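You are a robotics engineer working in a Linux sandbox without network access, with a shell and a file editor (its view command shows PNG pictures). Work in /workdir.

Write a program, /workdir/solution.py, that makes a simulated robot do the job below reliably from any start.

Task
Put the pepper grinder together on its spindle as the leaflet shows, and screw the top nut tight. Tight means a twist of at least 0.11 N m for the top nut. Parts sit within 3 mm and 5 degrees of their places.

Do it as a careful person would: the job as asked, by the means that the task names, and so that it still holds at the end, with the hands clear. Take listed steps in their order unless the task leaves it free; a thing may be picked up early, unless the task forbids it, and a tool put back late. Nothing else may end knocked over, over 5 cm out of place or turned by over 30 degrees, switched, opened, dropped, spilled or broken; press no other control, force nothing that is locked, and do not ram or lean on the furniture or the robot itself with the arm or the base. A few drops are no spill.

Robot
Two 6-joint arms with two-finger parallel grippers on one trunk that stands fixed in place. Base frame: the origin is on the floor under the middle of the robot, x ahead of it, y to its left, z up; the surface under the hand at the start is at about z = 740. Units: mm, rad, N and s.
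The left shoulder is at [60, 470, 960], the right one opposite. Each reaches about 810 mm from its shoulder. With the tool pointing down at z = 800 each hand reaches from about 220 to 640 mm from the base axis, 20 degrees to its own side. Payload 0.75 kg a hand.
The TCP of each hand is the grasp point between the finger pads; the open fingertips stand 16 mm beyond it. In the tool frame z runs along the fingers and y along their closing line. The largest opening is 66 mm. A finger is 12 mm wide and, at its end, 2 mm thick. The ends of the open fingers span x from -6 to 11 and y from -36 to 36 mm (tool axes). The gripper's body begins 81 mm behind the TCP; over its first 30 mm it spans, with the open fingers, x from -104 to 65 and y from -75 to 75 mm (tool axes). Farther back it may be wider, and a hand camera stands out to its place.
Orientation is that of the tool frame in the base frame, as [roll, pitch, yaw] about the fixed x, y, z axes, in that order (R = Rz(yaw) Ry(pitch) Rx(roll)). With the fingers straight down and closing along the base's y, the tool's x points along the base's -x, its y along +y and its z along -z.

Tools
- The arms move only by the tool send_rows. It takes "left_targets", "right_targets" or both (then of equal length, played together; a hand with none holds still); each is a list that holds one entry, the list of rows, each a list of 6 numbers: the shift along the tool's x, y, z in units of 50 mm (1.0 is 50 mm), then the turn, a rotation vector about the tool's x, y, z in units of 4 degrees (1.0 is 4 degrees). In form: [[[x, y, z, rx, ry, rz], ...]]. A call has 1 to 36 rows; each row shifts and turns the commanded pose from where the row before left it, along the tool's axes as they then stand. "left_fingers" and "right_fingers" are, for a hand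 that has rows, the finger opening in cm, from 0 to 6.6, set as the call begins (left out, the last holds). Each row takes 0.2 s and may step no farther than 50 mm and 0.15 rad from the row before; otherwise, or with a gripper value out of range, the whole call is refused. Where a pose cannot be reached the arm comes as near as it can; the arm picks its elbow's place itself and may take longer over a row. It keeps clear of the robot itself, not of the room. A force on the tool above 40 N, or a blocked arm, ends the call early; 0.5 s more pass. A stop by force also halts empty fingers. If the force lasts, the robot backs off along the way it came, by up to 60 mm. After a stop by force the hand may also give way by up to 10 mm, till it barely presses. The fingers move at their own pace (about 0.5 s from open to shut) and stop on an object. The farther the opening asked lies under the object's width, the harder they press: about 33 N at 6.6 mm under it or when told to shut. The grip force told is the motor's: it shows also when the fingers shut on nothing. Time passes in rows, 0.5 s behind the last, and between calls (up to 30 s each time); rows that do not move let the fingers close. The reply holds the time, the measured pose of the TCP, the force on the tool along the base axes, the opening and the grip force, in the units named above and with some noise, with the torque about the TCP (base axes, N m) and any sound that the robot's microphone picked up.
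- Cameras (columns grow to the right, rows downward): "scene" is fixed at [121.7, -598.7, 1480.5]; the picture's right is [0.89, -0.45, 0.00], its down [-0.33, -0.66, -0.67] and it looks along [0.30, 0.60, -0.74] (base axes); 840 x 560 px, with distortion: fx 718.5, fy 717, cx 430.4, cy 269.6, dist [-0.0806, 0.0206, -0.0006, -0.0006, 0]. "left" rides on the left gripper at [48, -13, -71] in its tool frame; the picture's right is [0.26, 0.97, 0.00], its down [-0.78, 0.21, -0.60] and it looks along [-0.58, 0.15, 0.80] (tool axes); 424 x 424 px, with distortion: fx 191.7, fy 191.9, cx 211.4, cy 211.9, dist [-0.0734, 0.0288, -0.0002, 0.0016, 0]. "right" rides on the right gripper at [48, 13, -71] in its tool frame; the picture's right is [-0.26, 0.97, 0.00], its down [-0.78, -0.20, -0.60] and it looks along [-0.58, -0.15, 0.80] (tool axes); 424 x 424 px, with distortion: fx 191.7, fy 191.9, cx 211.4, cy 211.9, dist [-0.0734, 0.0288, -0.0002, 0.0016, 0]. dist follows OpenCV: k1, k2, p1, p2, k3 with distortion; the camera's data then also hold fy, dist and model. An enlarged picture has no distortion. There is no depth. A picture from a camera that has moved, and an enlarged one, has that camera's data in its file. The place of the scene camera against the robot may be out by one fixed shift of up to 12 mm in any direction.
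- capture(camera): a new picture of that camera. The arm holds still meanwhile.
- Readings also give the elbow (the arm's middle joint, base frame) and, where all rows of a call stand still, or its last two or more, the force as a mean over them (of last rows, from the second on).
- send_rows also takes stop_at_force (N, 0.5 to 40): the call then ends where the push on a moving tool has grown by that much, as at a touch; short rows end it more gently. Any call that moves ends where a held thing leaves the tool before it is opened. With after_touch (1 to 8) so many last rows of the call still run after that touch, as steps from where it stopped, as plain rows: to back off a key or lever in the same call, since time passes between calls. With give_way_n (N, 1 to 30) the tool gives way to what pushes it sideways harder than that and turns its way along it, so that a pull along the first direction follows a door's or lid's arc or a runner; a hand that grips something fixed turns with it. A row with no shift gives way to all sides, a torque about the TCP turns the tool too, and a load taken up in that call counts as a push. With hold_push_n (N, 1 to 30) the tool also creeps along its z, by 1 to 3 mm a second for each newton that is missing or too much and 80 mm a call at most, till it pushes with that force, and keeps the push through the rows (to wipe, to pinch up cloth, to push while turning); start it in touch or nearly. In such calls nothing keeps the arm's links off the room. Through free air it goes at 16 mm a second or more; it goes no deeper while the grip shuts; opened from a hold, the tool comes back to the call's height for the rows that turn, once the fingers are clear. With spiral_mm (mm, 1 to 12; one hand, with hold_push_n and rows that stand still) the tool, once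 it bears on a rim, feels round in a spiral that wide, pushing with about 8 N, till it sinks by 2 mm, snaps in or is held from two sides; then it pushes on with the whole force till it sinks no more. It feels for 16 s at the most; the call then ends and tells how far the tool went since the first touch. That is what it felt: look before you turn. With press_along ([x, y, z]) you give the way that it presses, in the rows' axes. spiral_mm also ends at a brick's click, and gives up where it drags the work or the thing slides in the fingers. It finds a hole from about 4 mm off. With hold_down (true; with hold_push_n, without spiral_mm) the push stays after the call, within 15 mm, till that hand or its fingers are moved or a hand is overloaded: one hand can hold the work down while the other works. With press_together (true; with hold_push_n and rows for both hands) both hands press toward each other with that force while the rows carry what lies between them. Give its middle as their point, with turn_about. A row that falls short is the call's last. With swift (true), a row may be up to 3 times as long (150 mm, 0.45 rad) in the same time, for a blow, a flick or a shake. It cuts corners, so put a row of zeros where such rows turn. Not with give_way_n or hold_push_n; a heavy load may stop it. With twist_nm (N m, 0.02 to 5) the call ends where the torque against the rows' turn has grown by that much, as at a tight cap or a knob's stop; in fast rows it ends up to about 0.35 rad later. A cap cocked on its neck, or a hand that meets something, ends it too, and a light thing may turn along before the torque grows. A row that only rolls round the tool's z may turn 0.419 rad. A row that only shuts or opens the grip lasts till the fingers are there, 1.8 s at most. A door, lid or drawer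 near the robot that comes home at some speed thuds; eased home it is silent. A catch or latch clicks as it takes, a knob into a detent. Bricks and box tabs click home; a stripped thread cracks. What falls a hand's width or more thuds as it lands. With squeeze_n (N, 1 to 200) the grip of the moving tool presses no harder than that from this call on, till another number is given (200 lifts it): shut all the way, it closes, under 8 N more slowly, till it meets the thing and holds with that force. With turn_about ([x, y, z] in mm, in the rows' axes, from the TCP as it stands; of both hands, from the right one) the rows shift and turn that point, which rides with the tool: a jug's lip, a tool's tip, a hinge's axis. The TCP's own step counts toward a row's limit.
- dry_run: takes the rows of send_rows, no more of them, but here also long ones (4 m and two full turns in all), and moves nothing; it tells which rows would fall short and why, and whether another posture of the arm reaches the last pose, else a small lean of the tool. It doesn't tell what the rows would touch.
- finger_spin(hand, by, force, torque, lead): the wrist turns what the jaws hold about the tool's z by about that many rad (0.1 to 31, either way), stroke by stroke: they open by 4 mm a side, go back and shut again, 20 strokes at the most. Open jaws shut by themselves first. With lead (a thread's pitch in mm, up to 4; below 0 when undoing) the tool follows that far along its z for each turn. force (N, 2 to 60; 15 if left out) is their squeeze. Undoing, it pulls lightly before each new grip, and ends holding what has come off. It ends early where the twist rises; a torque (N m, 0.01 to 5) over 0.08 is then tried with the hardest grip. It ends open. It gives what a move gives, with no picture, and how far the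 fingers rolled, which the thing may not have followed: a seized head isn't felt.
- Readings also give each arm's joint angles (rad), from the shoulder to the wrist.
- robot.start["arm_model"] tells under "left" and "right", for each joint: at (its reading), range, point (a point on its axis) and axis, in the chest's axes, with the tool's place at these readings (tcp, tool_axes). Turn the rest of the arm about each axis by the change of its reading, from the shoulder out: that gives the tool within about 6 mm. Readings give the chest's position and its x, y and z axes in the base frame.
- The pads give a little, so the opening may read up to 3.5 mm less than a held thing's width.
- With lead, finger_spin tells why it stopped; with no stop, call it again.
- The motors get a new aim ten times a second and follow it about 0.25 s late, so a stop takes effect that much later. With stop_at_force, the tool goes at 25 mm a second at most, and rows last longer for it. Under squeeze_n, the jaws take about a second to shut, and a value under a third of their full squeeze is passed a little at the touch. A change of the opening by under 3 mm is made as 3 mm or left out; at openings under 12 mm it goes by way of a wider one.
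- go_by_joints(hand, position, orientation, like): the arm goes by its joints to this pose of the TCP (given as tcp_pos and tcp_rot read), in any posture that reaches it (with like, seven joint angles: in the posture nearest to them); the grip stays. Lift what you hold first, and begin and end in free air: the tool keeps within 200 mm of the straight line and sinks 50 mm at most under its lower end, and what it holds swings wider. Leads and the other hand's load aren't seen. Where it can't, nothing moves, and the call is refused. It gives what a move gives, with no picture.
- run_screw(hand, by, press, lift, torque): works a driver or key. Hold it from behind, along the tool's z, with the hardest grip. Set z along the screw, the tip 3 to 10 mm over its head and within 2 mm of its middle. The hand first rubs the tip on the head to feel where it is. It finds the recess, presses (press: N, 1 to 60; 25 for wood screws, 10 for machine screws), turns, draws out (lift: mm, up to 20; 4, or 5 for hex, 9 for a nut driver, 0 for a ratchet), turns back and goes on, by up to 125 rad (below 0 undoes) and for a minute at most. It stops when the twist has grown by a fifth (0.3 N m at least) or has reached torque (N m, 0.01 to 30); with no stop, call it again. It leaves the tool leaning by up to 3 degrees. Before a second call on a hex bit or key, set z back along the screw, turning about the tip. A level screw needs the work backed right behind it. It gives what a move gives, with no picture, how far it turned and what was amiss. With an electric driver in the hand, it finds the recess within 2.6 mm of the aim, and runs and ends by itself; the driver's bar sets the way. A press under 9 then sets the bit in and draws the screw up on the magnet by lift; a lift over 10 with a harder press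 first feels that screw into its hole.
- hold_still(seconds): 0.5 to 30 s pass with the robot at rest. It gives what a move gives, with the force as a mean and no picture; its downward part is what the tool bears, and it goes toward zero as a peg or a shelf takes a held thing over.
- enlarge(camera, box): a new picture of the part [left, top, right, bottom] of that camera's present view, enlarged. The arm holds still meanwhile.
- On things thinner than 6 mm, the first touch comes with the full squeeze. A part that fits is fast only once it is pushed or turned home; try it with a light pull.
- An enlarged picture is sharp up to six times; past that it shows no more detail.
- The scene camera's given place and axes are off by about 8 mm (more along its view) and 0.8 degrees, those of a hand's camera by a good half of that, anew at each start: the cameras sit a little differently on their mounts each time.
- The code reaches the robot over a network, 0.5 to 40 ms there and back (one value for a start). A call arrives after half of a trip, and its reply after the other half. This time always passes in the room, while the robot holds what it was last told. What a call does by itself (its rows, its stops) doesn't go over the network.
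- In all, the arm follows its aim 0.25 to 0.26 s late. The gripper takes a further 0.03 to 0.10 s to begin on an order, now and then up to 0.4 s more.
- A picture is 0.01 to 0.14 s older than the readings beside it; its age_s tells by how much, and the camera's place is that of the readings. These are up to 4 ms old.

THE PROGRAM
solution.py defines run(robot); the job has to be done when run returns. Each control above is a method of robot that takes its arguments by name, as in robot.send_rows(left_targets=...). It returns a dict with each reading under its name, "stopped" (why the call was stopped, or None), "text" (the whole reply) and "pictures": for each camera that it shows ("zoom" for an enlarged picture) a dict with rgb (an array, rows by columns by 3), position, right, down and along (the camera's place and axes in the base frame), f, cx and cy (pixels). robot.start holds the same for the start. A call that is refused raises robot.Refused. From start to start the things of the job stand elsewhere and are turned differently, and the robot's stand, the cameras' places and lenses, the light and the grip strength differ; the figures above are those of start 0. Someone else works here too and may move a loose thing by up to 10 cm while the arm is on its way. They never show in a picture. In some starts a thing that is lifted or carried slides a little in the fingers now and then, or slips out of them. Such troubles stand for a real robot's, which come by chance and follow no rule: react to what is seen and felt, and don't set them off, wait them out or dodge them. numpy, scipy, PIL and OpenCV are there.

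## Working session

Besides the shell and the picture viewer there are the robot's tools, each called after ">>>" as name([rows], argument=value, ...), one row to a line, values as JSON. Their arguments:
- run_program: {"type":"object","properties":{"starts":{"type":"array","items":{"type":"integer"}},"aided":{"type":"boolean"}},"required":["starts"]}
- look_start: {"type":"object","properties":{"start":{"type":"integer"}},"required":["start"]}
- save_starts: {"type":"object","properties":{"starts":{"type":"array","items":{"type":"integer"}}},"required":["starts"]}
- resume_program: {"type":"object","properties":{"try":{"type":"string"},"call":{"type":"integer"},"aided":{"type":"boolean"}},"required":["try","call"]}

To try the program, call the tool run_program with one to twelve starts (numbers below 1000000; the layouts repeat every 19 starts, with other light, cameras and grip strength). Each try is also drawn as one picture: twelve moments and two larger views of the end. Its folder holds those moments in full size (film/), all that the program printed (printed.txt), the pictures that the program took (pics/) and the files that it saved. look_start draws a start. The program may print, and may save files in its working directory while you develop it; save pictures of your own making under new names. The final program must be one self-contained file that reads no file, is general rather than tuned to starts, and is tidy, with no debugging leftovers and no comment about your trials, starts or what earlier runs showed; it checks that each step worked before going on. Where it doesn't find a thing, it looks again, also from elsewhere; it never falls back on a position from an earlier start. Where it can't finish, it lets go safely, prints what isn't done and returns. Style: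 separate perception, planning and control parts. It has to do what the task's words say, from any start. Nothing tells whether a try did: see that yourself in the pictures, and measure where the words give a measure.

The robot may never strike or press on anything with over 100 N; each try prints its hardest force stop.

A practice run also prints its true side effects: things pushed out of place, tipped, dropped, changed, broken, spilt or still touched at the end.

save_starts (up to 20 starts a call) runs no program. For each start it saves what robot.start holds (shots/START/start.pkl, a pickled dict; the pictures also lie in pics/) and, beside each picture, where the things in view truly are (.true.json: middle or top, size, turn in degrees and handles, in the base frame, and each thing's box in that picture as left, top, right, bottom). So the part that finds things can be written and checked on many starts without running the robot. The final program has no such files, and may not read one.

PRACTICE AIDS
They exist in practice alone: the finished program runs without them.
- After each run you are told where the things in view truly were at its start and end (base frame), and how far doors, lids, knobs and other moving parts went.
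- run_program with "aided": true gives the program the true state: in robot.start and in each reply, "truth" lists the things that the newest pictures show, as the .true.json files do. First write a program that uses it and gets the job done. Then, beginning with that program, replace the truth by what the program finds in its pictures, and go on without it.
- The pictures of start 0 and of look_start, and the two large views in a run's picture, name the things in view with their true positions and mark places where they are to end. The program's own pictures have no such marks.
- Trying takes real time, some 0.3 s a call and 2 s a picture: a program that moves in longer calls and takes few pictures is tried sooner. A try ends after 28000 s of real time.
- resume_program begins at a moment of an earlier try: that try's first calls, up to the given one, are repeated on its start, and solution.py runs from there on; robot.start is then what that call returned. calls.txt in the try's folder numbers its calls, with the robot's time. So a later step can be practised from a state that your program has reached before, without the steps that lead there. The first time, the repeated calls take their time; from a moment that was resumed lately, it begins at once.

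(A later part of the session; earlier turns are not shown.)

```bash
cd /workdir && cat src/a_head.py src/a_kin.py src/b_parts.py src/c_see.py
```

```text
"""Put the pepper grinder together on its spindle and screw the top nut tight.

Units are mm, rad, N and s. A pose is a 4 x 4 matrix; unless said otherwise it is in the base frame.
"""
import contextlib
import copy
import itertools
from collections import namedtuple

import cv2
import numpy as np
from scipy.optimize import least_squares
from scipy.spatial.transform import Rotation

SIDES = {"left": 1.0, "right": -1.0}
UP = np.array([0.0, 0.0, 1.0])


class Failure(Exception):
    """The job cannot be finished."""


class Setback(Exception):
    """A step did not work out and is to be begun again."""


# ======================================================================================
# Geometry
# ======================================================================================

def unit(v):
    v = np.asarray(v, float)
    return v / np.maximum(np.linalg.norm(v, axis=-1, keepdims=True), 1e-12)


def turn(vector):
    return Rotation.from_rotvec(vector).as_matrix()


def turn_vector(matrix):
    return Rotation.from_matrix(matrix).as_rotvec()


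def angle_between(a, b):
    return np.arctan2(np.linalg.norm(np.cross(a, b), axis=-1), (a * b).sum(-1))


def turn_onto(a, b):
    """The smallest rotation that takes the direction a to b."""
    return turn(unit(np.cross(a, b)) * angle_between(a, b))


def pose(rotation=np.eye(3), position=np.zeros(3)):
    rotation, position = np.asarray(rotation, float), np.asarray(position, float)
    out = np.zeros(np.broadcast_shapes(rotation.shape[:-2], position.shape[:-1]) + (4, 4))
    out[..., :3, :3], out[..., :3, 3], out[..., 3, 3] = rotation, position, 1.0
    return out


def inverse(frame):
    back = np.swapaxes(frame[..., :3, :3], -1, -2)
    return pose(back, -(back @ frame[..., :3, 3:])[..., 0])


def transform(frame, points):
    return points @ frame[:3, :3].T + frame[:3, 3]


def placed(frames, points):
    """The points as each of these frames carries them."""
    return points @ frames[:, :3, :3].transpose(0, 2, 1) + frames[:, None, :3, 3]


def shifted(frame, shift):
    return pose(frame[..., :3, :3], frame[..., :3, 3] + shift)


def between(start, end, shares):
    """Poses on the straight way from start to end."""
    shares = np.asarray(shares, float)[:, None]
    spin = turn_vector(start[:3, :3].T @ end[:3, :3])
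    return pose(start[:3, :3] @ turn(shares * spin), start[:3, 3] + shares * (end[:3, 3] - start[:3, 3]))


def hand_turn(yaw, tilt):
    """Fingers down, closing level, leaning out by tilt toward the heading yaw."""
    yaw, tilt = np.broadcast_arrays(np.asarray(yaw, float), np.asarray(tilt, float))
    angles = np.stack([np.pi - tilt, yaw], -1)
    return Rotation.from_euler("yz", angles.reshape(-1, 2)).as_matrix().reshape(yaw.shape + (3, 3))


def reported_pose(reply, side):
    return pose(Rotation.from_euler("xyz", reply[side + "_tcp_rot"]).as_matrix(), reply[side + "_tcp_pos"])


class Kinematics:
    """One arm: waist, shoulder, elbow and a wrist whose three axes meet."""

    def __init__(self, model, chest):
        joints = [j for j, axis in enumerate(model["axis"]) if np.any(axis)]
        points = np.array(model["point"])[joints] + chest
        tool = pose(np.array(model["tool_axes"]).T, np.array(model["tcp"]) + chest)
        self.shoulder = points[1]
        self.upper, self.fore, self.hand = np.linalg.norm(np.diff([*points[[1, 2, 4]], tool[:3, 3]], axis=0), axis=1)
        sense = np.where([1, 0, 0, 1, 0, 1], np.sign(model["axis"][0][2]), 1.0)[:, None]
        travel = (np.array(model["range"]) - np.array(model["at"])[:, None])[joints]
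        self.limits = np.sort(self.angles(tool)[:, None] + sense * travel)

    def wrist(self, tool):
        return tool[..., :3, 3] - self.hand * tool[..., :3, 2]

    def angles(self, tool):
        """Joint angles, elbow up, for one or many poses of the tool."""
        reach = self.wrist(tool) - self.shoulder
        length = np.linalg.norm(reach, axis=-1)
        waist = np.arctan2(reach[..., 1], reach[..., 0])
        dip = -np.arcsin(reach[..., 2] / length)
        upper, fore = (np.arccos(np.clip((a * a + length ** 2 - b * b) / (2 * a * length), -1, 1))
                       for a, b in ((self.upper, self.fore), (self.fore, self.upper)))
        level = np.stack([-np.sin(waist), np.cos(waist), 0 * waist], -1)
        slope = dip + fore
        forearm = np.stack([np.cos(waist) * np.cos(slope), np.sin(waist) * np.cos(slope), -np.sin(slope)], -1)
        closing, along = tool[..., :3, 1], tool[..., :3, 2]
        hinge = unit(np.cross(forearm, along))
        twist, roll = (np.arctan2((np.cross(a, b) * axis).sum(-1), (a * b).sum(-1))
                       for a, b, axis in ((level, hinge, forearm), (hinge, closing, along)))
        return np.stack([waist, dip - upper, upper + fore, twist, angle_between(forearm, along), roll], -1)

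    def links(self, angles):
        """The elbow's place and the tool's pose at these joint angles."""
        frame, places = np.eye(3), [self.shoulder]
        for joint, (axis, length) in enumerate(zip((2, 1, 1, 0, 1, 0), (0, self.upper, self.fore, 0, self.hand, 0))):
            cos, sin = np.cos(angles[..., joint]), np.sin(angles[..., joint])
            step = np.zeros(cos.shape + (3, 3))
            i, j = (axis + 1) % 3, (axis + 2) % 3
            step[..., axis, axis], step[..., i, i], step[..., j, j] = 1, cos, cos
            step[..., j, i], step[..., i, j] = sin, -sin
            frame = frame @ step
            places.append(places[-1] + length * frame[..., 0])
        return places[2], pose(frame[..., ::-1] * [-1, 1, 1], places[-1])

    def tool(self, angles):
        return self.links(angles)[1]


# ======================================================================================
# The parts
# ======================================================================================

class Solid:
    """A turned shape. Its profile lists (radius, height, how well the edge shows) from the
    bottom up the outside, over the top and down the bore."""

    CELLS_PER_MM = 10

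    def __init__(self, profile):
        self.r, self.z, self.crease = np.array(profile, float).T
        steps = np.diff([self.r, self.z]).T
        self.normals, self.lengths = unit(steps[:, ::-1] * [1, -1]), np.linalg.norm(steps, axis=1)
        self.radius, self.height = self.r.max(), self.z.max()
        self.middle = UP * self.height / 2
        corners = np.round(np.c_[self.r, self.z] * self.CELLS_PER_MM).astype(np.int32)
        section = cv2.fillPoly(np.zeros(corners.max(0)[::-1] + 3, np.uint8), [corners], 1)
        self.section = cv2.erode(section, np.ones((5, 5), np.uint8)).astype(bool)
        self.section[0] = False

    def hides(self, points, eye):
        """Which points the solid hides from the eye, both in its own frame."""
        rays = unit(eye - points)
        span = np.hypot(self.height, 2 * self.radius)
        nearest = ((self.middle - points) * rays).sum(1)
        first = np.maximum(nearest - span / 2, 0.6)
        last = np.maximum(np.minimum(nearest + span / 2, np.linalg.norm(eye - points, axis=1)), first)
        depths = first[:, None] + (last - first)[:, None] * np.linspace(0, 1, 60) ** 1.3
        probes = (points[:, None] + rays[:, None] * depths[..., None]) * self.CELLS_PER_MM
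        rows = np.clip(np.round(probes[..., 2]), 0, self.section.shape[0] - 1).astype(int)
        columns = np.minimum(np.round(np.hypot(probes[..., 0], probes[..., 1])), self.section.shape[1] - 1)
        return self.section[rows, columns.astype(int)].any(1)

    def edges(self, eye, gap):
        """Points about gap apart on the edges that the eye sees, with their tangents and weights."""
        out, heading = np.hypot(eye[0], eye[1]), np.arctan2(eye[1], eye[0])
        rows = []
        for i in np.flatnonzero(self.r[1:None if eye[2] < 0 else -1] > 0.5) + 1:
            r, z = self.r[i], self.z[i]
            count = int(np.clip(2 * np.pi * r / gap, 10, 120))
            angle = (np.arange(count) + 0.5) * 2 * np.pi / count
            cos, sin = np.cos(angle), np.sin(angle)
            faces = self.normals.take([i - 1, i], axis=0, mode="wrap")
            below, above = faces @ [out * cos - r, np.full(count, eye[2] - z)] > 0
            weight = np.where(below & above, self.crease[i], below ^ above)
            rows.append(np.c_[r * cos, r * sin, np.full(count, z), -sin, cos, np.zeros(count), weight])
        for i in np.flatnonzero(self.normals[:, 0] > 0.05):
            across, along = self.normals[i]
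            cos = (self.r[i] - along * (eye[2] - self.z[i]) / across) / max(out, 1e-6)
            count = int(min(round(self.lengths[i] * out / np.hypot(out, eye[2] - self.z[i]) / gap), 40))
            if abs(cos) < 1 and count:
                share = (np.arange(count) + 0.5) / count
                r, z = (v[i] + share * (v[i + 1] - v[i]) for v in (self.r, self.z))
                for sin in np.sqrt(1 - cos * cos) * np.array([1, -1]):
                    tangent = [-along * cos, -along * sin, across]
                    rows.append(np.c_[r * cos, r * sin, z, np.tile(tangent, (count, 1)), np.ones(count)])
        rows = np.vstack(rows)
        rows = rows[rows[:, 6] > 0]
        rows = rows[~self.hides(rows[:, :3], np.array([out, 0, eye[2]]))]
        spin = turn(heading * UP).T
        return rows[:, :3] @ spin, rows[:, 3:6] @ spin, rows[:, 6]

    def shell(self, top=np.inf, count=20):
        """Points round the outside, up to the height top."""
        keep = self.z <= top
        angle = np.arange(count)[:, None] * 2 * np.pi / count
        r, z = self.r[keep], self.z[keep]
        return np.stack([r * np.cos(angle), r * np.sin(angle), z + 0 * angle], -1).reshape(-1, 3)


FOOT_BASE = [(0, 0, 0), (27.7, 0, 0.3), (28.9, 1.1, 0.3), (28.9, 12, 0.7), (26.95, 14, 1), (18.9, 14, 0.7),
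             (18.95, 17.5, 0.7), (17.5, 19, 1), (3, 19, 0)]
SPINDLE = [(2.98, 154.2, 1), (2.96, 165.5, 0), (1.98, 167, 1), (0, 167, 0)]
SOLIDS = {name: Solid(profile) for name, profile in {
    "foot": FOOT_BASE + SPINDLE,
    "cone": [(3.47, 0, 0), (11.12, 0, 1), (11.14, 9, 0), (7.78, 18, 0.7), (3.47, 18, 1), (3.47, 0, 1)],
    "ring": [(12.1, 0, 0), (17.7, 0, 0.3), (18.33, 0.5, 0.3), (18.33, 15.35, 0.3), (17.77, 16, 1), (12.72, 16, 1),
             (12.1, 15.35, 0.3), (12.1, 0, 1)],
    "bush": [(3.5, 0, 0), (7, 0, 0.3), (7.5, 0.5, 0.3), (7.47, 23.4, 1), (6.85, 24, 0.5), (4.1, 24, 0.7),
             (3.5, 23.4, 0.7), (3.5, 0, 1)],
    "barrel": [(20.3, 0, 0), (25.76, 0, 0.3), (27.15, 3, 1), (27.25, 12.3, 1), (26.25, 14.5, 0), (26.3, 17.5, 0),
               (24.1, 44.5, 0), (23.7, 60, 0), (24.36, 77.6, 0), (25.93, 89.8, 0), (26, 92.7, 0), (24.9, 95, 0.5),
               (20.3, 95, 1), (20.3, 0, 1)],
    "guide": [(3.47, 0, 0), (17.2, 0, 0.7), (19.6, 2.3, 0), (19.6, 7, 0), (24.42, 7, 1), (24.42, 15, 0.5),
              (3.47, 15, 1), (3.47, 0, 1)],
    "head": [(3.45, 0, 0), (22.7, 0, 0), (25.4, 3.2, 0), (26, 8.6, 0), (25.85, 14, 0), (25.4, 18.1, 0),
             (21.9, 25, 0), (19.2, 27.4, 0), (14.4, 30.5, 0), (9, 32, 0), (3.45, 32, 1), (3.45, 0, 1)],
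    "collar": [(3.84, 0, 0), (9.4, 0, 0.3), (9.95, 0.5, 0.3), (9.95, 7.3, 0.3), (9.4, 8, 1), (4.1, 8, 1),
               (3.84, 7, 0.3), (3.84, 0, 1)],
    "nut": [(3.7, 0, 0), (9.25, 0, 1), (10.4, 0.9, 0.3), (10.4, 12.4, 0), (9.6, 15.15, 0), (8.9, 16.8, 0),
            (6.2, 18.95, 0), (4, 20, 0), (0, 20, 0), (0, 12, 0), (3.7, 12, 0), (3.7, 0, 1)],
}.items()}
BARE_FOOT = Solid(FOOT_BASE + [(0, 19, 0)])

SPINDLE_END = Solid([(3, 140, 0)] + SPINDLE)
SPINDLE_ROD = Solid([(0, 19, 0), (3, 19, 0)] + SPINDLE)
SPINDLE_TOP = SOLIDS["foot"].height
TABLE_Z = 740.0
LEAFLET_TOP = 1010.0

WOOD, SHADE, DARK, PALE, BROWN, BRASS = range(6)

# seat: height of the part's bottom over the table when it is fitted. grip: height on the part at which
# it is held. pad: how far beyond the TCP that point lies. tilt: the hand's best tilt for it, in degrees.
# play: how far it may slide down in the fingers and still be safe to carry.
# leans: the angles from upright, in degrees, at which it can rest on the table.
Part = namedtuple("Part", "title colours seat grip pad tilt play leans")
PARTS = {
    "foot": Part("foot", [PALE, DARK], 0, 125, 0, 20, 20, [0]),
    "cone": Part("cone burr", [DARK, SHADE, PALE], 19, 7, 14.5, 30, 3, [0, 90, 110, 180]),
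    "ring": Part("ring burr", [PALE, SHADE, DARK], 19, 9, 13, 35, 6, [0, 90]),
    "bush": Part("spindle bush", [PALE, SHADE], 37, 14, 10, 30, 6, [0, 90]),
    "barrel": Part("barrel", [BROWN, BRASS], 14, 82, 3, 20, 10, [0, 91, 180]),
    "guide": Part("spindle guide", [DARK], 102, 11.5, 14, 20, 3, [0, 90, 180]),
    "head": Part("head", [BROWN], 117, 13, 10, 20, 6, [0, 92, 180]),
    "collar": Part("brass collar", [BRASS], 149, 5.5, 15.5, 20, 2.5, [0, 90]),
    "nut": Part("top nut", [PALE, SHADE], 157, 8, 13, 0, 3.5, [0, 90, 180]),
}
REVERSIBLE = ("ring", "bush", "collar")
RING_TOP, BUSH_TOP = (PARTS[name].seat + SOLIDS[name].height for name in ("ring", "bush"))
BARREL_PLAY = 18.0  # how far off the spindle's axis the barrel can be while it is on it


def shape(name):
    """The solid by which a part is found in pictures."""
    return BARE_FOOT if name == "foot" else SOLIDS[name]


def is_broad(name):
    """Whether a fitted part hides what is under it."""
    return bool(SOLIDS[name].radius > 20)


def is_snug(name):
    """Whether a part's bore is hardly wider than the spindle."""
    return bool(SOLIDS[name].r[0] < 5)


def standing(spot):
    return pose(position=[spot[0], spot[1], TABLE_Z])


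def resting(solid, lean, heading=0.0, spot=np.zeros(2)):
    """The place of a solid that touches the table with its middle over the spot, leaning toward the heading."""
    rotation = hand_turn(heading, np.pi - lean)
    lowest = (solid.z * np.cos(lean) - solid.r * abs(np.sin(lean))).min()
    return pose(rotation, [*(spot - (rotation @ solid.middle)[:2]), TABLE_Z - lowest])


def rests(name, lean):
    """The ways in which a part may rest on the table with this lean in degrees, one for each heading."""
    solid = shape(name)
    step = 3 / np.hypot(solid.radius, solid.height / 2) if lean % 180 else 2 * np.pi
    headings = np.arange(0, np.pi if name in REVERSIBLE else 2 * np.pi, step)
    return [resting(solid, np.radians(lean), heading) for heading in headings]


def upright(place):
    return place[2, 2] > 0.9


def lying(place):
    return abs(place[2, 2]) < 0.7


def heading_of(place):
    return np.arctan2(place[1, 2], place[0, 2])


def outside(name, above=0.0):
    """The outer profile of a fitted part from this height on it, with heights over the table."""
    solid = SOLIDS[name]
    rows = np.c_[solid.r, solid.z + PARTS[name].seat, solid.crease][1:solid.z.argmax() + 1]
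    return rows[rows[:, 1] >= PARTS[name].seat + above].tolist()


GRINDER = Solid(FOOT_BASE[:5] + outside("barrel", 1) + outside("guide", 8) + [(23, 117.5, 1)] + outside("head", 1)
                + outside("collar", 1) + [(0, 157, 0)])


# ======================================================================================
< truncated lines 328-333 >
...le("Outline", "points pixels normals slopes weights share")
Fit = namedtuple("Fit", "place score")
Patch = namedtuple("Patch", "middle score")


class Picture:
    """One picture of a hand's camera. Points are given in the camera's frame."""

    def __init__(self, data):
        self.rgb = np.asarray(data["rgb"], np.float32)
        self.size = np.array(self.rgb.shape[1::-1])
        self.focal = np.array([data["f"], data.get("fy", data["f"])])
        self.centre = np.array([data["cx"], data["cy"]])
        self.dist = np.array(data.get("dist", np.zeros(5)), float)
        axes = np.transpose([data["right"], data["down"], data["along"]])
        self.reported = pose(Rotation.from_matrix(axes).as_matrix(), data["position"])
        self.fields = {}

    def project(self, points):
        x, y = np.moveaxis(points[..., :2] / np.maximum(points[..., 2:], 1e-3), -1, 0)
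        k1, k2, p1, p2 = self.dist[:4]
        square = np.minimum(x * x + y * y, 4.0)
        gain = 1 + k1 * square + k2 * square ** 2 + 2 * (p1 * y + p2 * x)
        return np.stack([x * gain + p2 * square, y * gain + p1 * square], -1) * self.focal + self.centre

    def rays(self, pixels):
        flat = np.asarray((pixels - self.centre) / self.focal, float).reshape(-1, 1, 2)
        flat = cv2.undistortPoints(flat, np.eye(3), self.dist).reshape(np.shape(pixels))
        return unit(np.concatenate([flat, np.ones(flat.shape[:-1] + (1,))], -1))

    def follow(self, points, tangents):
        """For points on edges: their pixels, the edges' normals, and how far each mm moves them along these."""
        pixels = self.project(points)
        normals = unit(self.project(points + 0.05 * tangents) - pixels)[:, ::-1] * [1, -1]
        slopes = (self.project(points[:, None] + 0.01 * np.eye(3)) - pixels[:, None]) @ normals[..., None] / 0.01
        return pixels, normals, slopes[..., 0]

    def shows(self, pixels, border=2):
        return ((pixels >= border) & (pixels <= self.size - 1 - border)).all(-1)

    def at(self, image, pixels):
        column, row = np.moveaxis(np.clip(np.round(pixels), 0, self.size - 1).astype(int), -1, 0)
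        return image[row, column]

    def sharpened(self, blur):
        """The picture without its shading, and with what is left of its contrast made stronger."""
        picture = copy.copy(self)
        detail = (self.rgb + 25) / (cv2.GaussianBlur(self.rgb, (0, 0), max(blur, 2.0)) + 25)
        picture.rgb, picture.fields = 150 * np.clip(detail, 0.5, 2) ** 2.5 - 25, {}
        return picture

    def edge_field(self, blur):
        """Strength (0 to 1) and doubled angle of the colour gradient, as complex numbers."""
        if blur not in self.fields:
            smooth = np.log(cv2.GaussianBlur(self.rgb, (0, 0), blur) + 25)
            slope = (np.gradient(smooth, axis=1) + 1j * np.gradient(smooth, axis=0)) * float(np.hypot(blur, 1))
            self.fields[blur] = (slope ** 2).sum(-1) / ((np.abs(slope) ** 2).sum(-1) + EDGE_FLOOR ** 2)
        return self.fields[blur]

    def edges_across(self, pixels, normals, reach, blur):
        """Offsets and strengths (0 to 1) of the clearest edges along each normal."""
        smooth, step = cv2.GaussianBlur(self.rgb, (0, 0), blur), max(0.5, blur / 2)
        offsets = np.arange(-np.ceil(reach / step) - 2, np.ceil(reach / step) + 3) * step
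        line = pixels[:, None] + offsets[:, None] * normals[:, None]
        aside = normals[:, None, ::-1] * [2 * blur, -2 * blur]
        colour = np.mean([cv2.remap(smooth, np.float32(line + k * aside), None, cv2.INTER_CUBIC,
                                    borderMode=cv2.BORDER_REPLICATE) for k in (-1, 0, 1)], 0)
        slope = np.linalg.norm(colour[:, 2:] - colour[:, :-2], axis=2) / (2 * step) * np.hypot(blur, 1)
        before, here, after = slope[:, :-2], slope[:, 1:-1], slope[:, 2:]
        bend = np.minimum(before - 2 * here + after, -1e-9)
        found = offsets[2:-2] + step * np.clip((before - after) / (2 * bend), -0.5, 0.5)
        contrast = (here / (colour[:, 2:-2].mean(2) + 25)) ** 2
        strength = np.where((here > before) & (here >= after), contrast / (contrast + EDGE_FLOOR ** 2), 0)
        best = np.argsort(-strength, axis=1)[:, :5]
        return np.take_along_axis(found, best, 1), np.take_along_axis(strength, best, 1)


def outline(picture, solid, place, hidden):
    """The edges that the picture would show of the solid at this place, and their share of all."""
    scale = np.linalg.norm(transform(place, solid.middle)) / picture.focal[0]
    points, tangents, weights = solid.edges(inverse(place)[:3, 3], max(2 * scale, solid.radius / 12))
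    points = transform(place, points)
    pixels, normals, slopes = picture.follow(points, tangents @ place[:3, :3].T)
    keep = picture.shows(pixels) & (points[:, 2] > 10) & ~hidden(points)
    share = np.average(keep, weights=weights)
    return Outline(points[keep], pixels[keep], normals[keep], slopes[keep], weights[keep], share)


def slide(picture, solid, place, hidden, reach, scales=(1.0,)):
    """Move the place across the view by up to reach, and along it by the scales, to where its edges fit best."""
    seen = outline(picture, solid, place, hidden)
    if len(seen.points) < 8:
        return Fit(place, 0.0)
    middle = seen.points.mean(0)
    pixel = picture.project(middle)
    span = reach * picture.focal[0] / np.linalg.norm(middle)
    step = max(1, int(span / 14))
    steps = np.arange(-np.ceil(span / step), np.ceil(span / step) + 1) * step
    shifts = np.stack(np.meshgrid(steps, steps), -1).reshape(-1, 2)
    wanted = seen.weights * (seen.normals @ [1, -1j]) ** 2 / seen.weights.sum()
    field = picture.edge_field(0.7 * step)
    scores = np.array([(picture.at(field, pixel + (seen.pixels - pixel) / scale + shifts[:, None]) @ wanted).real
                       for scale in scales]) - 0.05 * (shifts ** 2).sum(1) / span ** 2
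    scale, shift = np.unravel_index(scores.argmax(), scores.shape)
    moved = picture.rays(pixel + shifts[shift]) * np.linalg.norm(middle) * scales[scale]
    return Fit(shifted(place, moved - middle), scores.max())


def refine(picture, solid, place, hidden, depth, tilt):
    """Settle the solid on the edges. depth and tilt (a number, or a matrix by axes) tell how far these may be out."""
    pivot = solid.middle
    sight = unit(transform(place, pivot))
    along = np.outer(sight, sight)
    prior = np.zeros((6, 6))
    prior[:3, :3] = along / depth ** 2 + (np.eye(3) - along) / 20 ** 2
    prior[3:, 3:] = np.linalg.matrix_power(np.dot(tilt, np.eye(3)), -2)
    moved, score = np.zeros(6), 0.0
    for widths in ((2.0, 1.4, 1.0), (1.0, 0.7, 0.5)):
        middle, seen = transform(place, pivot), outline(picture, solid, place, hidden)
        if len(seen.points) < 8:
            return Fit(place, 0.0)
        coarse = max(1.0, 0.25 * picture.focal[0] / np.linalg.norm(middle) * widths[0] / 2)
        offsets, strengths = picture.edges_across(seen.pixels, seen.normals, 3 * widths[0] * coarse, 0.6 * coarse)
        slopes = np.c_[seen.slopes, np.cross(seen.points - middle, seen.slopes)] / coarse
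        offsets, weights = offsets / coarse, seen.weights
        step = np.zeros(6)
        for width in np.repeat(widths, 3):
            misses = offsets - (slopes @ step)[:, None]
            match = strengths * np.exp(-0.5 * (misses / width) ** 2)
            total = match.sum(1) + 1e-9
            pull = 0.25 * weights * total / (total + 0.25) * np.sqrt(strengths.max(1)) / width ** 2
            information = (slopes.T * pull) @ slopes + prior
            drive = slopes.T @ (pull * (match * misses).sum(1) / total) - prior @ (moved + step)
            step += np.linalg.solve(information, drive)
        score = np.average(match.max(1), weights=weights) * min(1.0, seen.share / 0.35)
        rotation = turn(step[3:]) @ place[:3, :3]
        place, moved = pose(rotation, middle + step[:3] - rotation @ pivot), moved + step
    return Fit(place, score)


def fit_closely(zoom, solid, place, hidden, depth, tilt, spread=1.5):
    """Fit a solid in an enlarged picture, starting from distances up to spread times depth off.

    The nut mirrors the table, so that its outline is faint beside the blurred shine on its top. Sharpening
    brings the outline out, but also the grain of the wood, for which its score is marked down.
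    """
    distance, mirror = np.linalg.norm(transform(place, solid.middle)), solid is SOLIDS["nut"]
    if mirror:
        zoom = zoom.sharpened(0.7 * zoom.focal[0] / distance)
    shares = np.linspace(-1, 1, 5)
    starts = [slide(zoom, solid, place, hidden, 3, [1 + share * spread * depth / distance]) for share in shares]
    fits = [refine(zoom, solid, start.place, hidden, depth, tilt) for start in starts]
    fit = fits[np.argmax([fit.score for fit in fits] - 0.03 * shares ** 2)]
    return fit._replace(score=fit.score ** 1.4) if mirror else fit


# ======================================================================================
# Perception: finding parts on the table by their colours
# ======================================================================================

def colour_features(picture):
    """Each pixel's warmth, hue and lightness."""
    red, green, blue = np.moveaxis(np.log(cv2.GaussianBlur(picture.rgb, (0, 0), 0.6) + 12), -1, 0)
    return np.stack([red - blue, red - green - 0.43 * (red - blue), (red + green + blue) / 3], -1)


def wood_colour(picture):
    """The features of the table's wood, which is the warmest of the large bright things in a picture from above."""
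    pixels = np.argwhere(np.ones(picture.size))[::5]
    rays, eye = picture.rays(pixels) @ picture.reported[:3, :3].T, picture.reported[:3, 3]
    spots = eye + rays * (TABLE_Z - eye[2]) / np.minimum(rays[:, 2:], -1e-3)
    features = picture.at(colour_features(picture), pixels[within_work_area(spots)])
    bright = features[features[:, 2] > np.percentile(features[:, 2], 90) - 0.6]
    return np.median(bright[np.abs(bright[:, 0] - np.percentile(bright[:, 0], 85)) < 0.08], 0)


def colour_classes(picture, wood):
    """Each pixel's class, judged against what is like the wood in this picture."""
    features = colour_features(picture) - wood
    like = (np.abs(features) < (0.1, 0.05, 0.5)).all(-1)
    warm, hue, light = np.moveaxis(features - (np.median(features[like], 0) if like.mean() > 0.01 else 0), -1, 0)
    return np.select([(hue < -0.06) & (warm > 0), (hue > 0.03) & (warm > -0.25) & (light < -0.2),
                      (warm < -0.13) & (light < -0.35), warm < -0.13, light < -0.25],
                     [BRASS, BROWN, DARK, PALE, SHADE], WOOD)


def colour_matches(picture, classes, camera, solid, colours, rest, hidden, where, count):
    """The patches of its colours that best fit the solid, if it rests in the pose rest but elsewhere."""
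    patch = np.isin(classes, colours)
    stride = 1 if solid.radius < 9 else 2
    pixels = np.argwhere(patch[::stride, ::stride])[:, ::-1] * stride
    if not len(pixels):
        return []
    sights = picture.rays(pixels)
    rays = sights @ camera[:3, :3].T
    axis = rest[:3, 2]
    ranges = (transform(rest, solid.middle)[2] - camera[2, 3]) / np.minimum(rays[:, 2], -1e-3)
    middles = camera[:3, 3] + rays * ranges[:, None]
    keep = (rays[:, 2] < -0.3) & where(middles) & ~hidden(sights * ranges[:, None])
    rays, ranges, middles = rays[keep], ranges[keep], middles[keep]
    across = unit(np.cross(rays, axis + 1e-6))[:, None]
    angle = np.arange(12)[:, None] * np.pi / 6
    outward = across * np.cos(angle) + np.cross(across, rays[:, None]) * np.sin(angle)
    rise = outward @ axis
    radial = outward - rise[..., None] * axis
    heights = solid.z - solid.height / 2
    corner = (np.linalg.norm(radial, axis=-1)[..., None] * solid.r + rise[..., None] * heights).argmax(-1)
    rim = unit(radial) * solid.r[corner][..., None] + axis * heights[corner][..., None]
    margin = outward * (2.0 * ranges / picture.focal[0])[:, None, None]
    inner, outer, core = (picture.project(transform(inverse(camera), middles[:, None] + offset))
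                          for offset in (0.72 * rim, 1.15 * rim + margin, 0.35 * rim))
    filled = 0.7 * picture.at(patch, inner).mean(1) + 0.3 * picture.at(patch, core).mean(1)
    around = picture.at(classes, outer)
    free = (0.5 * ~np.isin(around, np.setdiff1d(colours, SHADE)) + 0.5 * (around <= SHADE)).mean(1)
    scores = filled * free ** 2 * picture.shows(inner).all(1)
    found = []
    while len(found) < count and scores.max(initial=0) > 0.25:
        best = scores.argmax()
        found.append(Patch(middles[best], scores[best]))
        scores[np.linalg.norm(middles - middles[best], axis=1) < 1.5 * solid.radius + 5] = 0
    return found


def within_work_area(points):
    return (points[..., 0] > 150) & (points[..., 0] < 720) & (np.abs(points[..., 1]) < 540)


# ======================================================================================
# Perception: the fingers in the picture
# ======================================================================================

FINGER_OUTLINE = np.array([(20.0, 28.3, -44.6), (7.2, 1.2, 18.8), (-3.0, 0.8, 17.7), (-29.2, 7.8, -56.4)])


def finger_corners(mount, opening):
    """The corners of both fingers' outlines in the camera's frame."""
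    finger = FINGER_OUTLINE + [0, opening / 2, 0]
    return transform(inverse(mount), np.array([finger * [1, -1, 1], finger]))


def finger_shadow(mount, opening, margin):
    """A test for the points, in the camera's frame, that lie in line with a finger or within margin of it."""
    corners = finger_corners(mount, opening)
    normals = unit(np.cross(corners[:, :-1], corners[:, 1:]))
    normals *= np.sign(normals @ corners.mean(1)[..., None])
    return lambda points: (unit(points) @ normals.transpose(0, 2, 1) > -margin).all(-1).any(0)


def find_tcp(pictures, mount, opening):
    """Where the fingers' outlines put the TCP in the camera's frame. The changing background averages out."""
    picture = copy.copy(pictures[0])
    picture.rgb = np.mean([each.rgb for each in pictures], 0)
    corners = finger_corners(mount, opening)
    spans = np.array([(0.5, 0.97), (0.25, 0.75), (0.03, 0.5)])
    shares = np.linspace(*spans.T, 10)[:, None, :, None]
    points = (corners[:, :-1] + shares * np.diff(corners, axis=1)).reshape(-1, 3)
    tangents = np.tile(unit(np.diff(corners, axis=1)).reshape(-1, 3), (10, 1))
    shift = np.zeros(3)
    for width in (5, 4, 3, 2, 1.5, 1, 0.7, 0.7):
        pixels, normals, slopes = picture.follow(points + shift, tangents)
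        offsets, strengths = picture.edges_across(pixels, normals, 3 * width, 0.6)
        match = strengths ** 4 * np.exp(-0.5 * (offsets / width) ** 2)
        information = (slopes.T * match.sum(1)) @ slopes + 0.1 * np.eye(3)
        shift += np.linalg.solve(information, slopes.T @ (match * offsets).sum(1))
    return inverse(mount)[:3, 3] + shift
```

```bash
cd /workdir && cat src/d_world.py; cat dev/t_nutbare.py; cat dev/mk.sh
```

```text
# ======================================================================================
# Perception: where the arms, the cameras and the parts truly are
# ======================================================================================

# Scores of a fit: enough for a part that is expected there, what any patch may reach, clear, and beyond doubt.
MIN_FIT, CHANCE_FIT, CLEAR_FIT, SURE_FIT = 0.3, 0.35, 0.5, 0.6
SEAT_TOLERANCE, SEAT_TILT = 3.8, 0.06

# A part seen in a picture. place is in the camera's frame; evidence grows with the length of edge that it explains.
Find = namedtuple("Find", "name place score evidence")
Sighting = namedtuple("Sighting", "side angles mark height point")


class ArmModel:
    """An arm's geometry with its errors: six joint offsets, and the camera's shift and turn on its mount."""

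    SPREAD = np.r_[np.radians([1.5, 1.5, 1.5, 4, 3, 4]), 5, 5, 5, np.radians([0.4, 0.4, 0.4])]

    def __init__(self, start, side):
        self.kinematics = Kinematics(start["arm_model"][side], np.array(start["chest position"]))
        self.errors = np.zeros(12)
        self.seen_tcp = None
        self.pairs = []
        picture = Picture(start["pictures"][side])
        self.wood = wood_colour(picture)
        self.relate(reported_pose(start, side), picture.reported)

    def relate(self, reading, camera):
        """Learn where the camera is said to sit, and the readings' small offset, from one more pair of these poses."""
        self.pairs.append((reading, camera))
        readings, cameras = np.swapaxes(self.pairs, 0, 1)
        design = np.vstack([np.c_[each[:3, :3], np.eye(3)] for each in readings] + [0.15 * np.eye(6)[3:]])
        shifts = np.linalg.lstsq(design, np.append((cameras - readings)[:, :3, 3], np.zeros(3)), rcond=None)[0]
        rotation = Rotation.from_matrix((inverse(readings) @ cameras)[:, :3, :3]).mean().as_matrix()
        self.given_mount, self.reading_offset = pose(rotation, shifts[:3]), shifts[3:]

    @property
    def mount(self):
        return pose(turn(self.errors[9:]) @ self.given_mount[:3, :3], self.given_mount[:3, 3] + self.errors[6:9])

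    def tcp_miss(self):
        return np.zeros(3) if self.seen_tcp is None else transform(self.mount, self.seen_tcp)

    def tool(self, motor_angles):
        return self.kinematics.tool(motor_angles + self.errors[:6])

    def motor_angles(self, tool):
        return self.kinematics.angles(tool) - self.errors[:6]


class View:
    """What a hand's camera sees from where the hand stands now. Places are in the base frame."""

    def __init__(self, robot, side, model, opening):
        self.robot, self.side, self.model, self.opening = robot, side, model, opening
        self.wide = Picture(robot.capture(camera=side)["pictures"][side])
        self.classes = colour_classes(self.wide, model.wood)
        self.zooms = []

    @property
    def angles(self):
        return self.model.kinematics.angles(self.wide.reported @ inverse(self.model.given_mount))

    @property
    def tool(self):
        return self.model.tool(self.angles)

    @property
    def camera(self):
        return self.tool @ self.model.mount

    def fingers(self, margin=0.02):
        return finger_shadow(self.model.mount, self.opening, margin)

    def zoom(self, points):
        """An enlarged picture of these points of the camera's frame."""
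        pixels = np.clip(self.wide.project(points), 0, self.wide.size - 1)
        half = np.clip(np.ptp(pixels, axis=0).max() / 2 + 8, 35, self.wide.size.min() / 2 - 1)
        for size, picture in self.zooms:
            if size < 1.3 * half and picture.shows(picture.project(points), 12).all():
                return picture
        middle = np.clip((pixels.min(0) + pixels.max(0)) / 2, half, self.wide.size - 1 - half)
        box = [int(edge) for edge in (*(middle - half), *(middle + half))]
        self.zooms.append((half, Picture(self.robot.enlarge(camera=self.side, box=box)["pictures"]["zoom"])))
        return self.zooms[-1][1]

    def locate(self, solid, place, reach, others=(), depth=2.0, tilt=0.004):
        """Fit a solid that lies within reach of this place. others are the (solid, place) that may hide it."""
        hidden = self.hidden_by(others)
        place = inverse(self.camera) @ place
        if reach > 3:
            place = self.level(slide(self.wide, solid, place, hidden, reach).place, place, solid)
        seen = outline(self.wide, solid, place, hidden).points
        if len(seen) < 8:
            return Fit(self.camera @ place, 0.0)
        fit = fit_closely(self.zoom(seen), solid, place, hidden, depth, tilt)
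        return Fit(self.camera @ fit.place, fit.score)

    def level(self, place, before, solid):
        """Move a place that is seen from above along the line of sight to the height that it had before."""
        middle, old = (transform(each, solid.middle) for each in (place, before))
        up = self.camera[2, :3]
        if unit(middle) @ up > -0.35:
            return place
        return shifted(place, middle * np.clip((old - middle) @ up / (middle @ up), -0.1, 0.1))

    def leeway(self, place, tilt):
        """How far a part at this place may be turned about the camera's axes: by tilt, but far more if it lies."""
        up = self.camera[2, :3]
        return 0.03 * np.eye(3) + 0.2 * np.outer(up, up) if lying(place) else tilt

    def hidden_by(self, others):
        """A test for the points of the camera's frame that the fingers or these (solid, place) hide."""
        fingers = self.fingers()
        frames = [(solid, inverse(place) @ self.camera) for solid, place in others]
        return lambda points: np.any([fingers(points)] + [solid.hides(transform(frame, points), frame[:3, 3])
                                                          for solid, frame in frames], 0)

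    def locate_among(self, solid, guesses, others=(), plausible=lambda place: True):
        """Fit a solid that is most likely at the first of these places, but may be at any."""
        fit = self.locate(solid, guesses[0], 2, others, tilt=0.02)
        if fit.score > SURE_FIT:
            return fit
        hidden, to_camera = self.hidden_by(others), inverse(self.camera)
        starts = [slide(self.wide, solid, to_camera @ guess, hidden, 3) for guess in guesses[1:]]
        rough = [refine(self.wide, solid, start.place, hidden, 2.0, 0.05) for start in starts]
        places = [self.camera @ each.place for each in sorted(rough, key=lambda each: -each.score)]
        close = [self.locate(solid, place, 2, others, tilt=0.05) for place in list(filter(plausible, places))[:3]]
        return max([fit] + [each for each in close if each.score > fit.score + 0.05], key=lambda each: each.score)

    def locate_held(self, name, hold):
        """Fit a part between the pads, where it may have slid down and swung. The place is in the tool frame."""
        pad, down, to_tool = pad_point(name), -self.tool[2, :3] * [1, 0, 1], inverse(self.tool)
        holds = [pose(turn([0, swing, 0]), pad + drop * down) @ shifted(hold, -pad)
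                 for swing in np.arange(-0.5, 0.55, 0.1) for drop in np.arange(0, 22, 3.5)]
        fit = self.locate_among(shape(name), self.tool @ np.array([hold, *holds]),
                                plausible=lambda place: abs(grip_point(name, to_tool @ place)[1]) < 2.5)
        return Fit(to_tool @ fit.place, fit.score)

    def locate_threaded(self, name, seat, others):
        """Fit a part that is on the spindle: on its seat, or hanging anywhere over it."""
        rises = np.arange(0, SPINDLE_TOP - PARTS[name].seat, 4.0)
        fit = self.locate(SOLIDS[name], seat, 4, others)
        guesses, play = [fit.place] + [shifted(seat, rise * UP) for rise in rises], 6
        if name == "barrel":
            guesses, play = guesses + perches(seat), BARREL_PLAY
        return self.locate_among(SOLIDS[name], guesses, others, lambda place: off_axis(place, seat) < play)

    def search(self, wanted, doubt, where, known=()):
        """The parts that are seen on the table, as Finds, but for the known (solid, place).

        wanted lists (name, poses in which it may rest). doubt is the share by which the camera's aim and
        distances may be out. where is a test for the spots that count.
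        """
        hidden, finds = self.fingers(0.02 + doubt / 2), []
        for name, poses in wanted:
            solid = shape(name)
            for colour, place in self.rough_fits(name, poses, doubt, where, known):
                zoom, depth = self.zoom(transform(place, solid.shell())), doubt * np.linalg.norm(place[:3, 3])
                fit = fit_closely(zoom, solid, place, hidden, depth / 2, self.leeway(self.camera @ place, doubt / 2), 3)
                evidence = (fit.score - CHANCE_FIT) * outline(zoom, solid, fit.place, hidden).weights.sum()
                finds.append(Find(name, fit.place, fit.score * np.sqrt(colour), evidence))
        self.zooms, self.wide.fields = [], {}
        finds = thin_out(finds, lambda a, b: a.name == b.name and overlap(a, b), lambda find: find.evidence)
        return thin_out([find for find in finds if find.score > CHANCE_FIT], overlap)

    def rough_fits(self, name, poses, doubt, where, known):
        """The likeliest places of a part in the whole picture, each with how well the colours agree."""
        solid, camera, hidden = shape(name), self.camera, self.fingers(0.02 + doubt / 2)
        patches = []
        for rest in poses[::len(poses) // 8 + 1]:
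            patches += colour_matches(self.wide, self.classes, camera, solid, PARTS[name].colours, rest, hidden, where,
                                      4 + len(known))
        for other, place in known:
            middle = transform(place, other.middle)
            patches = [patch for patch in patches if np.hypot(*(patch.middle - middle)[:2]) > other.radius]
        patches = thin_out(patches, lambda a, b: np.linalg.norm(a.middle - b.middle) < solid.radius + 5)
        reach = 3 + 0.3 * solid.radius + 0.2 * solid.height * lying(poses[0])
        scales = [1.0] if lying(poses[0]) else 1 + doubt * np.linspace(-2, 2, 5)
        fits = []
        for patch in patches[:4 if lying(poses[0]) else 5]:
            places = [inverse(camera) @ shifted(rest, patch.middle - transform(rest, solid.middle)) for rest in poses]
            starts = [slide(self.wide, solid, place, hidden, reach, scales) for place in places]
            for start in thin_out(starts, lambda a, b: a.place[:3, 2] @ b.place[:3, 2] > 0.9)[:3]:
                depth = doubt * np.linalg.norm(start.place[:3, 3])
                fit = refine(self.wide, solid, start.place, hidden, depth, self.leeway(poses[0], doubt))
                if patch.score * fit.score > 0.36:
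                    fits.append((patch.score, fit.place))
        return fits


def thin_out(entries, clash, merit=lambda entry: entry.score):
    """The entries, the best first, without those that clash with a better one."""
    kept = []
    for entry in sorted(entries, key=merit, reverse=True):
        if not any(clash(entry, other) for other in kept):
            kept.append(entry)
    return kept


def overlap(*finds):
    """Whether two finds lie in line with each other from the camera."""
    middles = [transform(find.place, shape(find.name).middle) for find in finds]
    sizes = [shape(find.name).radius / np.linalg.norm(find.place[:3, 3]) for find in finds]
    return angle_between(*middles) < 0.8 * max(sizes)


class Calibration:
    """Finds both arms' errors from sightings of marks: parts that stand still on the table."""

    def __init__(self, start):
        self.models = {side: ArmModel(start, side) for side in SIDES}
        self.marks, self.sightings = [], []

    def add_mark(self, position):
        self.marks.append(np.array(position[:2]))
        return len(self.marks) - 1

    def add(self, view, mark, place, height):
        """Note that the point at this height on the axis of place (in the camera's frame) stands over the mark."""
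        self.sightings.append(Sighting(view.side, view.angles, mark, height, transform(place, height * UP)))

    def misses(self, marks):
        """By how many standard deviations each sighting is out, in the camera's frame."""
        sides, angles, index, heights, seen = (np.array(column) for column in zip(*self.sightings))
        points = np.c_[marks[index], TABLE_Z + heights, np.ones(len(index))]
        expected = np.zeros_like(seen)
        for side, model in self.models.items():
            own = sides == side
            expected[own] = (inverse(model.tool(angles[own]) @ model.mount) @ points[own, :, None])[:, :3, 0]
        ranges = np.linalg.norm(expected, axis=1, keepdims=True)
        across = (unit(expected) - unit(seen)) * ranges / (0.2 + 0.001 * ranges)
        along = (ranges - np.linalg.norm(seen, axis=1, keepdims=True)) / (1.0 + 0.02 * ranges)
        return np.c_[across, along]

    def solve(self, tolerances=(1.5,)):
        """Fit errors and marks; sightings that are out by much more than the tolerance count for little."""
        def unpack(values):
            for model, errors in zip(self.models.values(), values[:24].reshape(2, 12)):
                model.errors = errors * ArmModel.SPREAD
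            return values[24:].reshape(-1, 2)

        def residuals(values, weights):
            sightings = self.misses(unpack(values)) * weights
            fingers = [model.tcp_miss() / 0.2 for model in self.models.values()]
            return np.r_[sightings.ravel(), np.ravel(fingers), values[:24], (values[24:] - before) / 100]

        before = np.ravel(self.marks)
        values = np.r_[np.ravel([model.errors / ArmModel.SPREAD for model in self.models.values()]), before]
        for tolerance in np.repeat(tolerances, 2):
            out = np.linalg.norm(self.misses(unpack(values)), axis=1, keepdims=True)
            weights = 1.5 / tolerance / np.sqrt(1 + (out / tolerance) ** 2)
            values = least_squares(residuals, values, args=(weights,), max_nfev=4, method="trf", x_scale="jac").x
        self.marks = list(unpack(values))


class World:
    """What is known of the table: the parts' places, what is on the spindle and where the leaflets begin."""

    def __init__(self, start):
        self.calibration = Calibration(start)
        self.places, self.marks, self.stack = {}, {}, []
        self.last_seen = {}
        self.area, self.wall = None, None
        self.ring_shift = np.zeros(3)

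    def bodies(self, *leave_out):
        """(solid, place) of all that stands on the table."""
        loose = [(SOLIDS[name], place) for name, place in self.places.items() if name not in leave_out]
        fitted = [name for name in self.stack if name not in leave_out and "foot" in self.places]
        return loose + [(SOLIDS[name], self.seat(name)) for name in fitted]

    def seat(self, name):
        return shifted(self.places["foot"], PARTS[name].seat * UP)

    def landmark(self):
        """The part by which the grinder is best seen from above."""
        return [name for name in ["foot"] + self.stack if is_broad(name)][-1]

    def survey(self, looks):
        """Calibrate both arms and place the parts, from (view, what was found in it) of many looks."""
        finds = [(view, find.name, find) for view, found in looks for find in found]
        self.choose(finds, 45.0)
        self.calibration.solve((60, 20, 6, 1.5))
        for side, model in self.calibration.models.items():
            own = [view for view, _ in looks if view.side == side]
            model.seen_tcp = find_tcp([view.wide for view in own], model.mount, own[0].opening)
        self.calibration.solve()
        self.choose(finds, 5.0)
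        self.calibration.solve()
        self.places = {name: standing(self.calibration.marks[mark]) for name, mark in self.marks.items()}
        corners = np.vstack([transform(place, solid.shell()) for solid, place in self.bodies()])[:, :2]
        self.area = np.array([corners.min(0), corners.max(0)])
        self.wall = self.find_wall([view for view, _ in looks])

    def choose(self, finds, radius):
        """Give each name the spot on which most finds of it agree within radius."""
        calibration = self.calibration
        calibration.marks, calibration.sightings, self.marks = [], [], {}
        names, scores = np.array([name for _, name, _ in finds]), np.array([fit.score for _, _, fit in finds])
        spots = np.array([on_table(view.camera, transform(fit.place, mark_height(name) * UP), mark_height(name))
                          for view, name, fit in finds])
        near = np.linalg.norm(spots[:, None] - spots, axis=-1) < radius
        agree = near & (names[:, None] == names)
        taken = np.zeros(len(finds), bool)
        for best in np.argsort(-(agree @ scores)):
            name = str(names[best])
            if name not in self.marks and not taken[best] and (agree[best].sum() > 1 or scores[best] > SURE_FIT):
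                self.marks[name] = calibration.add_mark(spots[agree[best]].mean(0))
                taken |= np.linalg.norm(spots - spots[best], axis=1) < 12
                for view, _, fit in (finds[i] for i in np.flatnonzero(agree[best])):
                    calibration.add(view, self.marks[name], fit.place, mark_height(name))

    def find_wall(self, views):
        """The x at which the bare wood ends behind the parts; just behind them if that is not seen."""
        (_, right), (far, left) = self.area
        xs = far + np.arange(0, 250, 3.0)
        points = np.stack(np.broadcast_arrays(xs[:, None], np.arange(right, left, 10.0), TABLE_Z), -1)
        wood, seen = np.zeros((2,) + points.shape[:2])
        for view in views:
            local = transform(inverse(view.camera), points.reshape(-1, 3))
            pixels = view.wide.project(local)
            shown = view.wide.shows(pixels) & (unit(local)[:, 2] > 0.6) & ~view.fingers(0.05)(local)
            seen += shown.reshape(seen.shape)
            wood += (shown & (view.wide.at(view.classes, pixels) <= SHADE)).reshape(seen.shape)
        ended = (wood < 0.4 * seen).mean(1) > 0.3
        return xs[ended.argmax()] - 3 if ended.any() else far + 15

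    def grid(self, gap, border=0.0):
        """Spots this far apart all over the area in which the parts stood, but for a border."""
        (near, right), (far, left) = self.area + [[border], [-border]]
        return np.stack(np.meshgrid(np.arange(near, far, gap), np.arange(right, left, gap)), -1).reshape(-1, 2)

    def inset(self, points):
        """How far these points lie inside the stretch of table that is known to be free; it may end just beyond."""
        (near, right), (_, left) = self.area
        x, y = points[..., 0], points[..., 1]
        return np.min([x - near, self.wall - x, y - right, left - y], 0)

    def forget(self, name):
        """Note that a part is no longer at its place."""
        self.last_seen[name] = self.places.pop(name)[:2, 3]

    def next_part(self):
        """The part that goes onto the spindle next; None when all are on."""
        return next((name for name in list(PARTS)[1:] if name not in self.stack), None)

    def movable(self, name):
        """Whether a loose part can be carried; the foot cannot once the barrel covers its spindle."""
        return name != "foot" or "barrel" not in self.stack

    def missing(self):
        return [name for name in PARTS if name not in self.places and name not in self.stack]

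    def take_in(self, name, place):
        """Note where a part is seen on the spindle. It counts as fitted on its seat, the nut on its way there."""
        askew = name == "barrel" and angle_between(place[:3, 2], UP) > SEAT_TILT
        if name == "nut" or (place[2, 3] - self.seat(name)[2, 3] < SEAT_TOLERANCE and not askew):
            self.stack.append(name)
        else:
            self.places[name] = place

    def candidates(self, view, name):
        """Where the view shows a part that is missing, and none of the other missing ones fits better."""
        mark = self.landmark() if name == "foot" else name
        lift = PARTS[mark].seat if name == "foot" else 0
        wanted = [(each, rests(each, lean)) for each in self.missing() if each != name for lean in PARTS[each].leans]
        wanted += [(mark, [shifted(rest, lift * UP) for rest in rests(name, lean)]) for lean in PARTS[name].leans]
        finds = [find for find in view.search(wanted, 0.015, self.within_reach, self.bodies()) if find.name == mark]
        return [Fit(put_to_rest(mark, view.camera, find.place, lift), find.score) for find in finds]

    def within_reach(self, points):
        """Which points lie where a part may have been put or have rolled to."""
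        return (points[:, 0] > self.area[0, 0] - 80) & (points[:, 0] < self.wall + 30) & (np.abs(points[:, 1]) < 700)

    def gone(self, view):
        """The parts at whose places the view shows bare wood."""
        names = []
        for name, place in self.places.items():
            solid = shape(name)
            points = transform(inverse(view.camera) @ place, 0.3 * solid.middle + 0.7 * solid.shell(count=8))
            pixels = view.wide.project(points)
            shown = view.wide.shows(pixels) & (unit(points)[:, 2] > 0.6) & ~view.fingers(0.05)(points)
            if shown.all() and (view.wide.at(view.classes, pixels) == WOOD).mean() > 0.8:
                names.append(name)
        return names


def perches(seat):
    """The places in which the barrel may hang askew: on the foot's step, the ring burr or the bush."""
    ledges = [(0, PARTS["ring"].seat), (0, RING_TOP), (5, RING_TOP), (10, RING_TOP), (14, BUSH_TOP)]
    places = []
    for heading, lean, (out, top) in itertools.product(np.arange(12) * np.pi / 6, (0.05, 0.12), ledges):
        way, rise = turn(heading * UP)[:, 0], top - PARTS["barrel"].seat - 20 * lean
        places.append(pose(turn(lean * np.cross(UP, way)), seat[:3, 3] + out * way + rise * UP))
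    return places


def mark_height(name):
    return shape(name).height


def off_axis(place, foot):
    return np.linalg.norm(place[:2, 3] - foot[:2, 3])


def on_table(camera, point, height):
    """x and y at which the ray to a point of the camera's frame is at this height over the table."""
    ray = camera[:3, :3] @ point
    return (camera[:3, 3] + ray * (TABLE_Z + height - camera[2, 3]) / ray[2])[:2]


def same_place(name, a, b):
    along = a[:3, 2] @ b[:3, 2]
    apart = np.linalg.norm(transform(a, shape(name).middle) - transform(b, shape(name).middle))
    return apart < 6 and (abs(along) if name in REVERSIBLE else along) > 0.95


def put_to_rest(name, camera, place, lift):
    """The resting place nearest to this one of the camera's frame, for a part that is seen lift over the table."""
    solid, seen = shape(name), camera @ place
    lean = min(np.radians(PARTS[name].leans), key=lambda lean: abs(np.cos(lean) - seen[2, 2]))
    height = transform(resting(solid, lean), solid.middle)[2] - TABLE_Z + lift
    return resting(solid, lean, heading_of(seen), on_table(camera, transform(place, solid.middle), height))


def crossing(sights):
    """The point that best fits these (eye, point): sharply across each line of sight, loosely along it."""
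    weights = [np.eye(3) - 0.99 * np.outer(unit(point - eye), unit(point - eye)) for eye, point in sights]
    return np.linalg.solve(sum(weights), sum(weight @ point for weight, (_, point) in zip(weights, sights)))
exec(open('/workdir/dev/snapload.py').read())
import glob,re
for run in sys.argv[1:]:
    run=os.path.basename(run)
    call=min(int(re.findall(r'snap_(\d+)',f)[0]) for f in glob.glob('/workdir/runs/%s/snap_*.pkl'%run))
    j=restore(run,call); D,P=load(run); out=[]; done=set()
    for f in D['fits']:
        if f['name']!='nut' or f['tag'] not in('locate_threaded','sight_nut'): continue
        k=max(i for i,p in enumerate(P) if not p['zoom'] and p['i']<f['call'])
        if k in done: continue
        done.add(k); p=P[k]; zs=[]
        for z in P[k+1:]:
            if not z['zoom']: break
            zs.append(z)
        best=max((g for g in D['fits'] if g['name']=='nut' and g['tag']==f['tag'] and np.allclose(g['camera'],f['camera'])),key=lambda g:g['score'])
        if best['score']<0.3: continue
        v=RView(p,zs,j.world.calibration.models[p['side']],f['opening'])
        g=v.camera@f['guess']; foot=standing(g[:2,3])
        e=v.locate(SPINDLE_END,foot,4,[(SOLIDS[n],shifted(foot,PARTS[n].seat*UP)) for n in ('head','collar')],depth=1.0)
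        t=p['truth'].get('nut'); on=t and t['centre'][2]>880
        out.append('%s%s %.2f/%.2f'%(f['tag'][0],'+' if on else '-' if t else '?',best['score'],e.score))
    print(run,*out,flush=True)
#!/bin/bash
# mk.sh extra... : solution.py = src + extras
cd /workdir; cat src/*.py "$@" > solution.py; python3 -c "import ast;ast.parse(open('solution.py').read())"; wc -l solution.py
```

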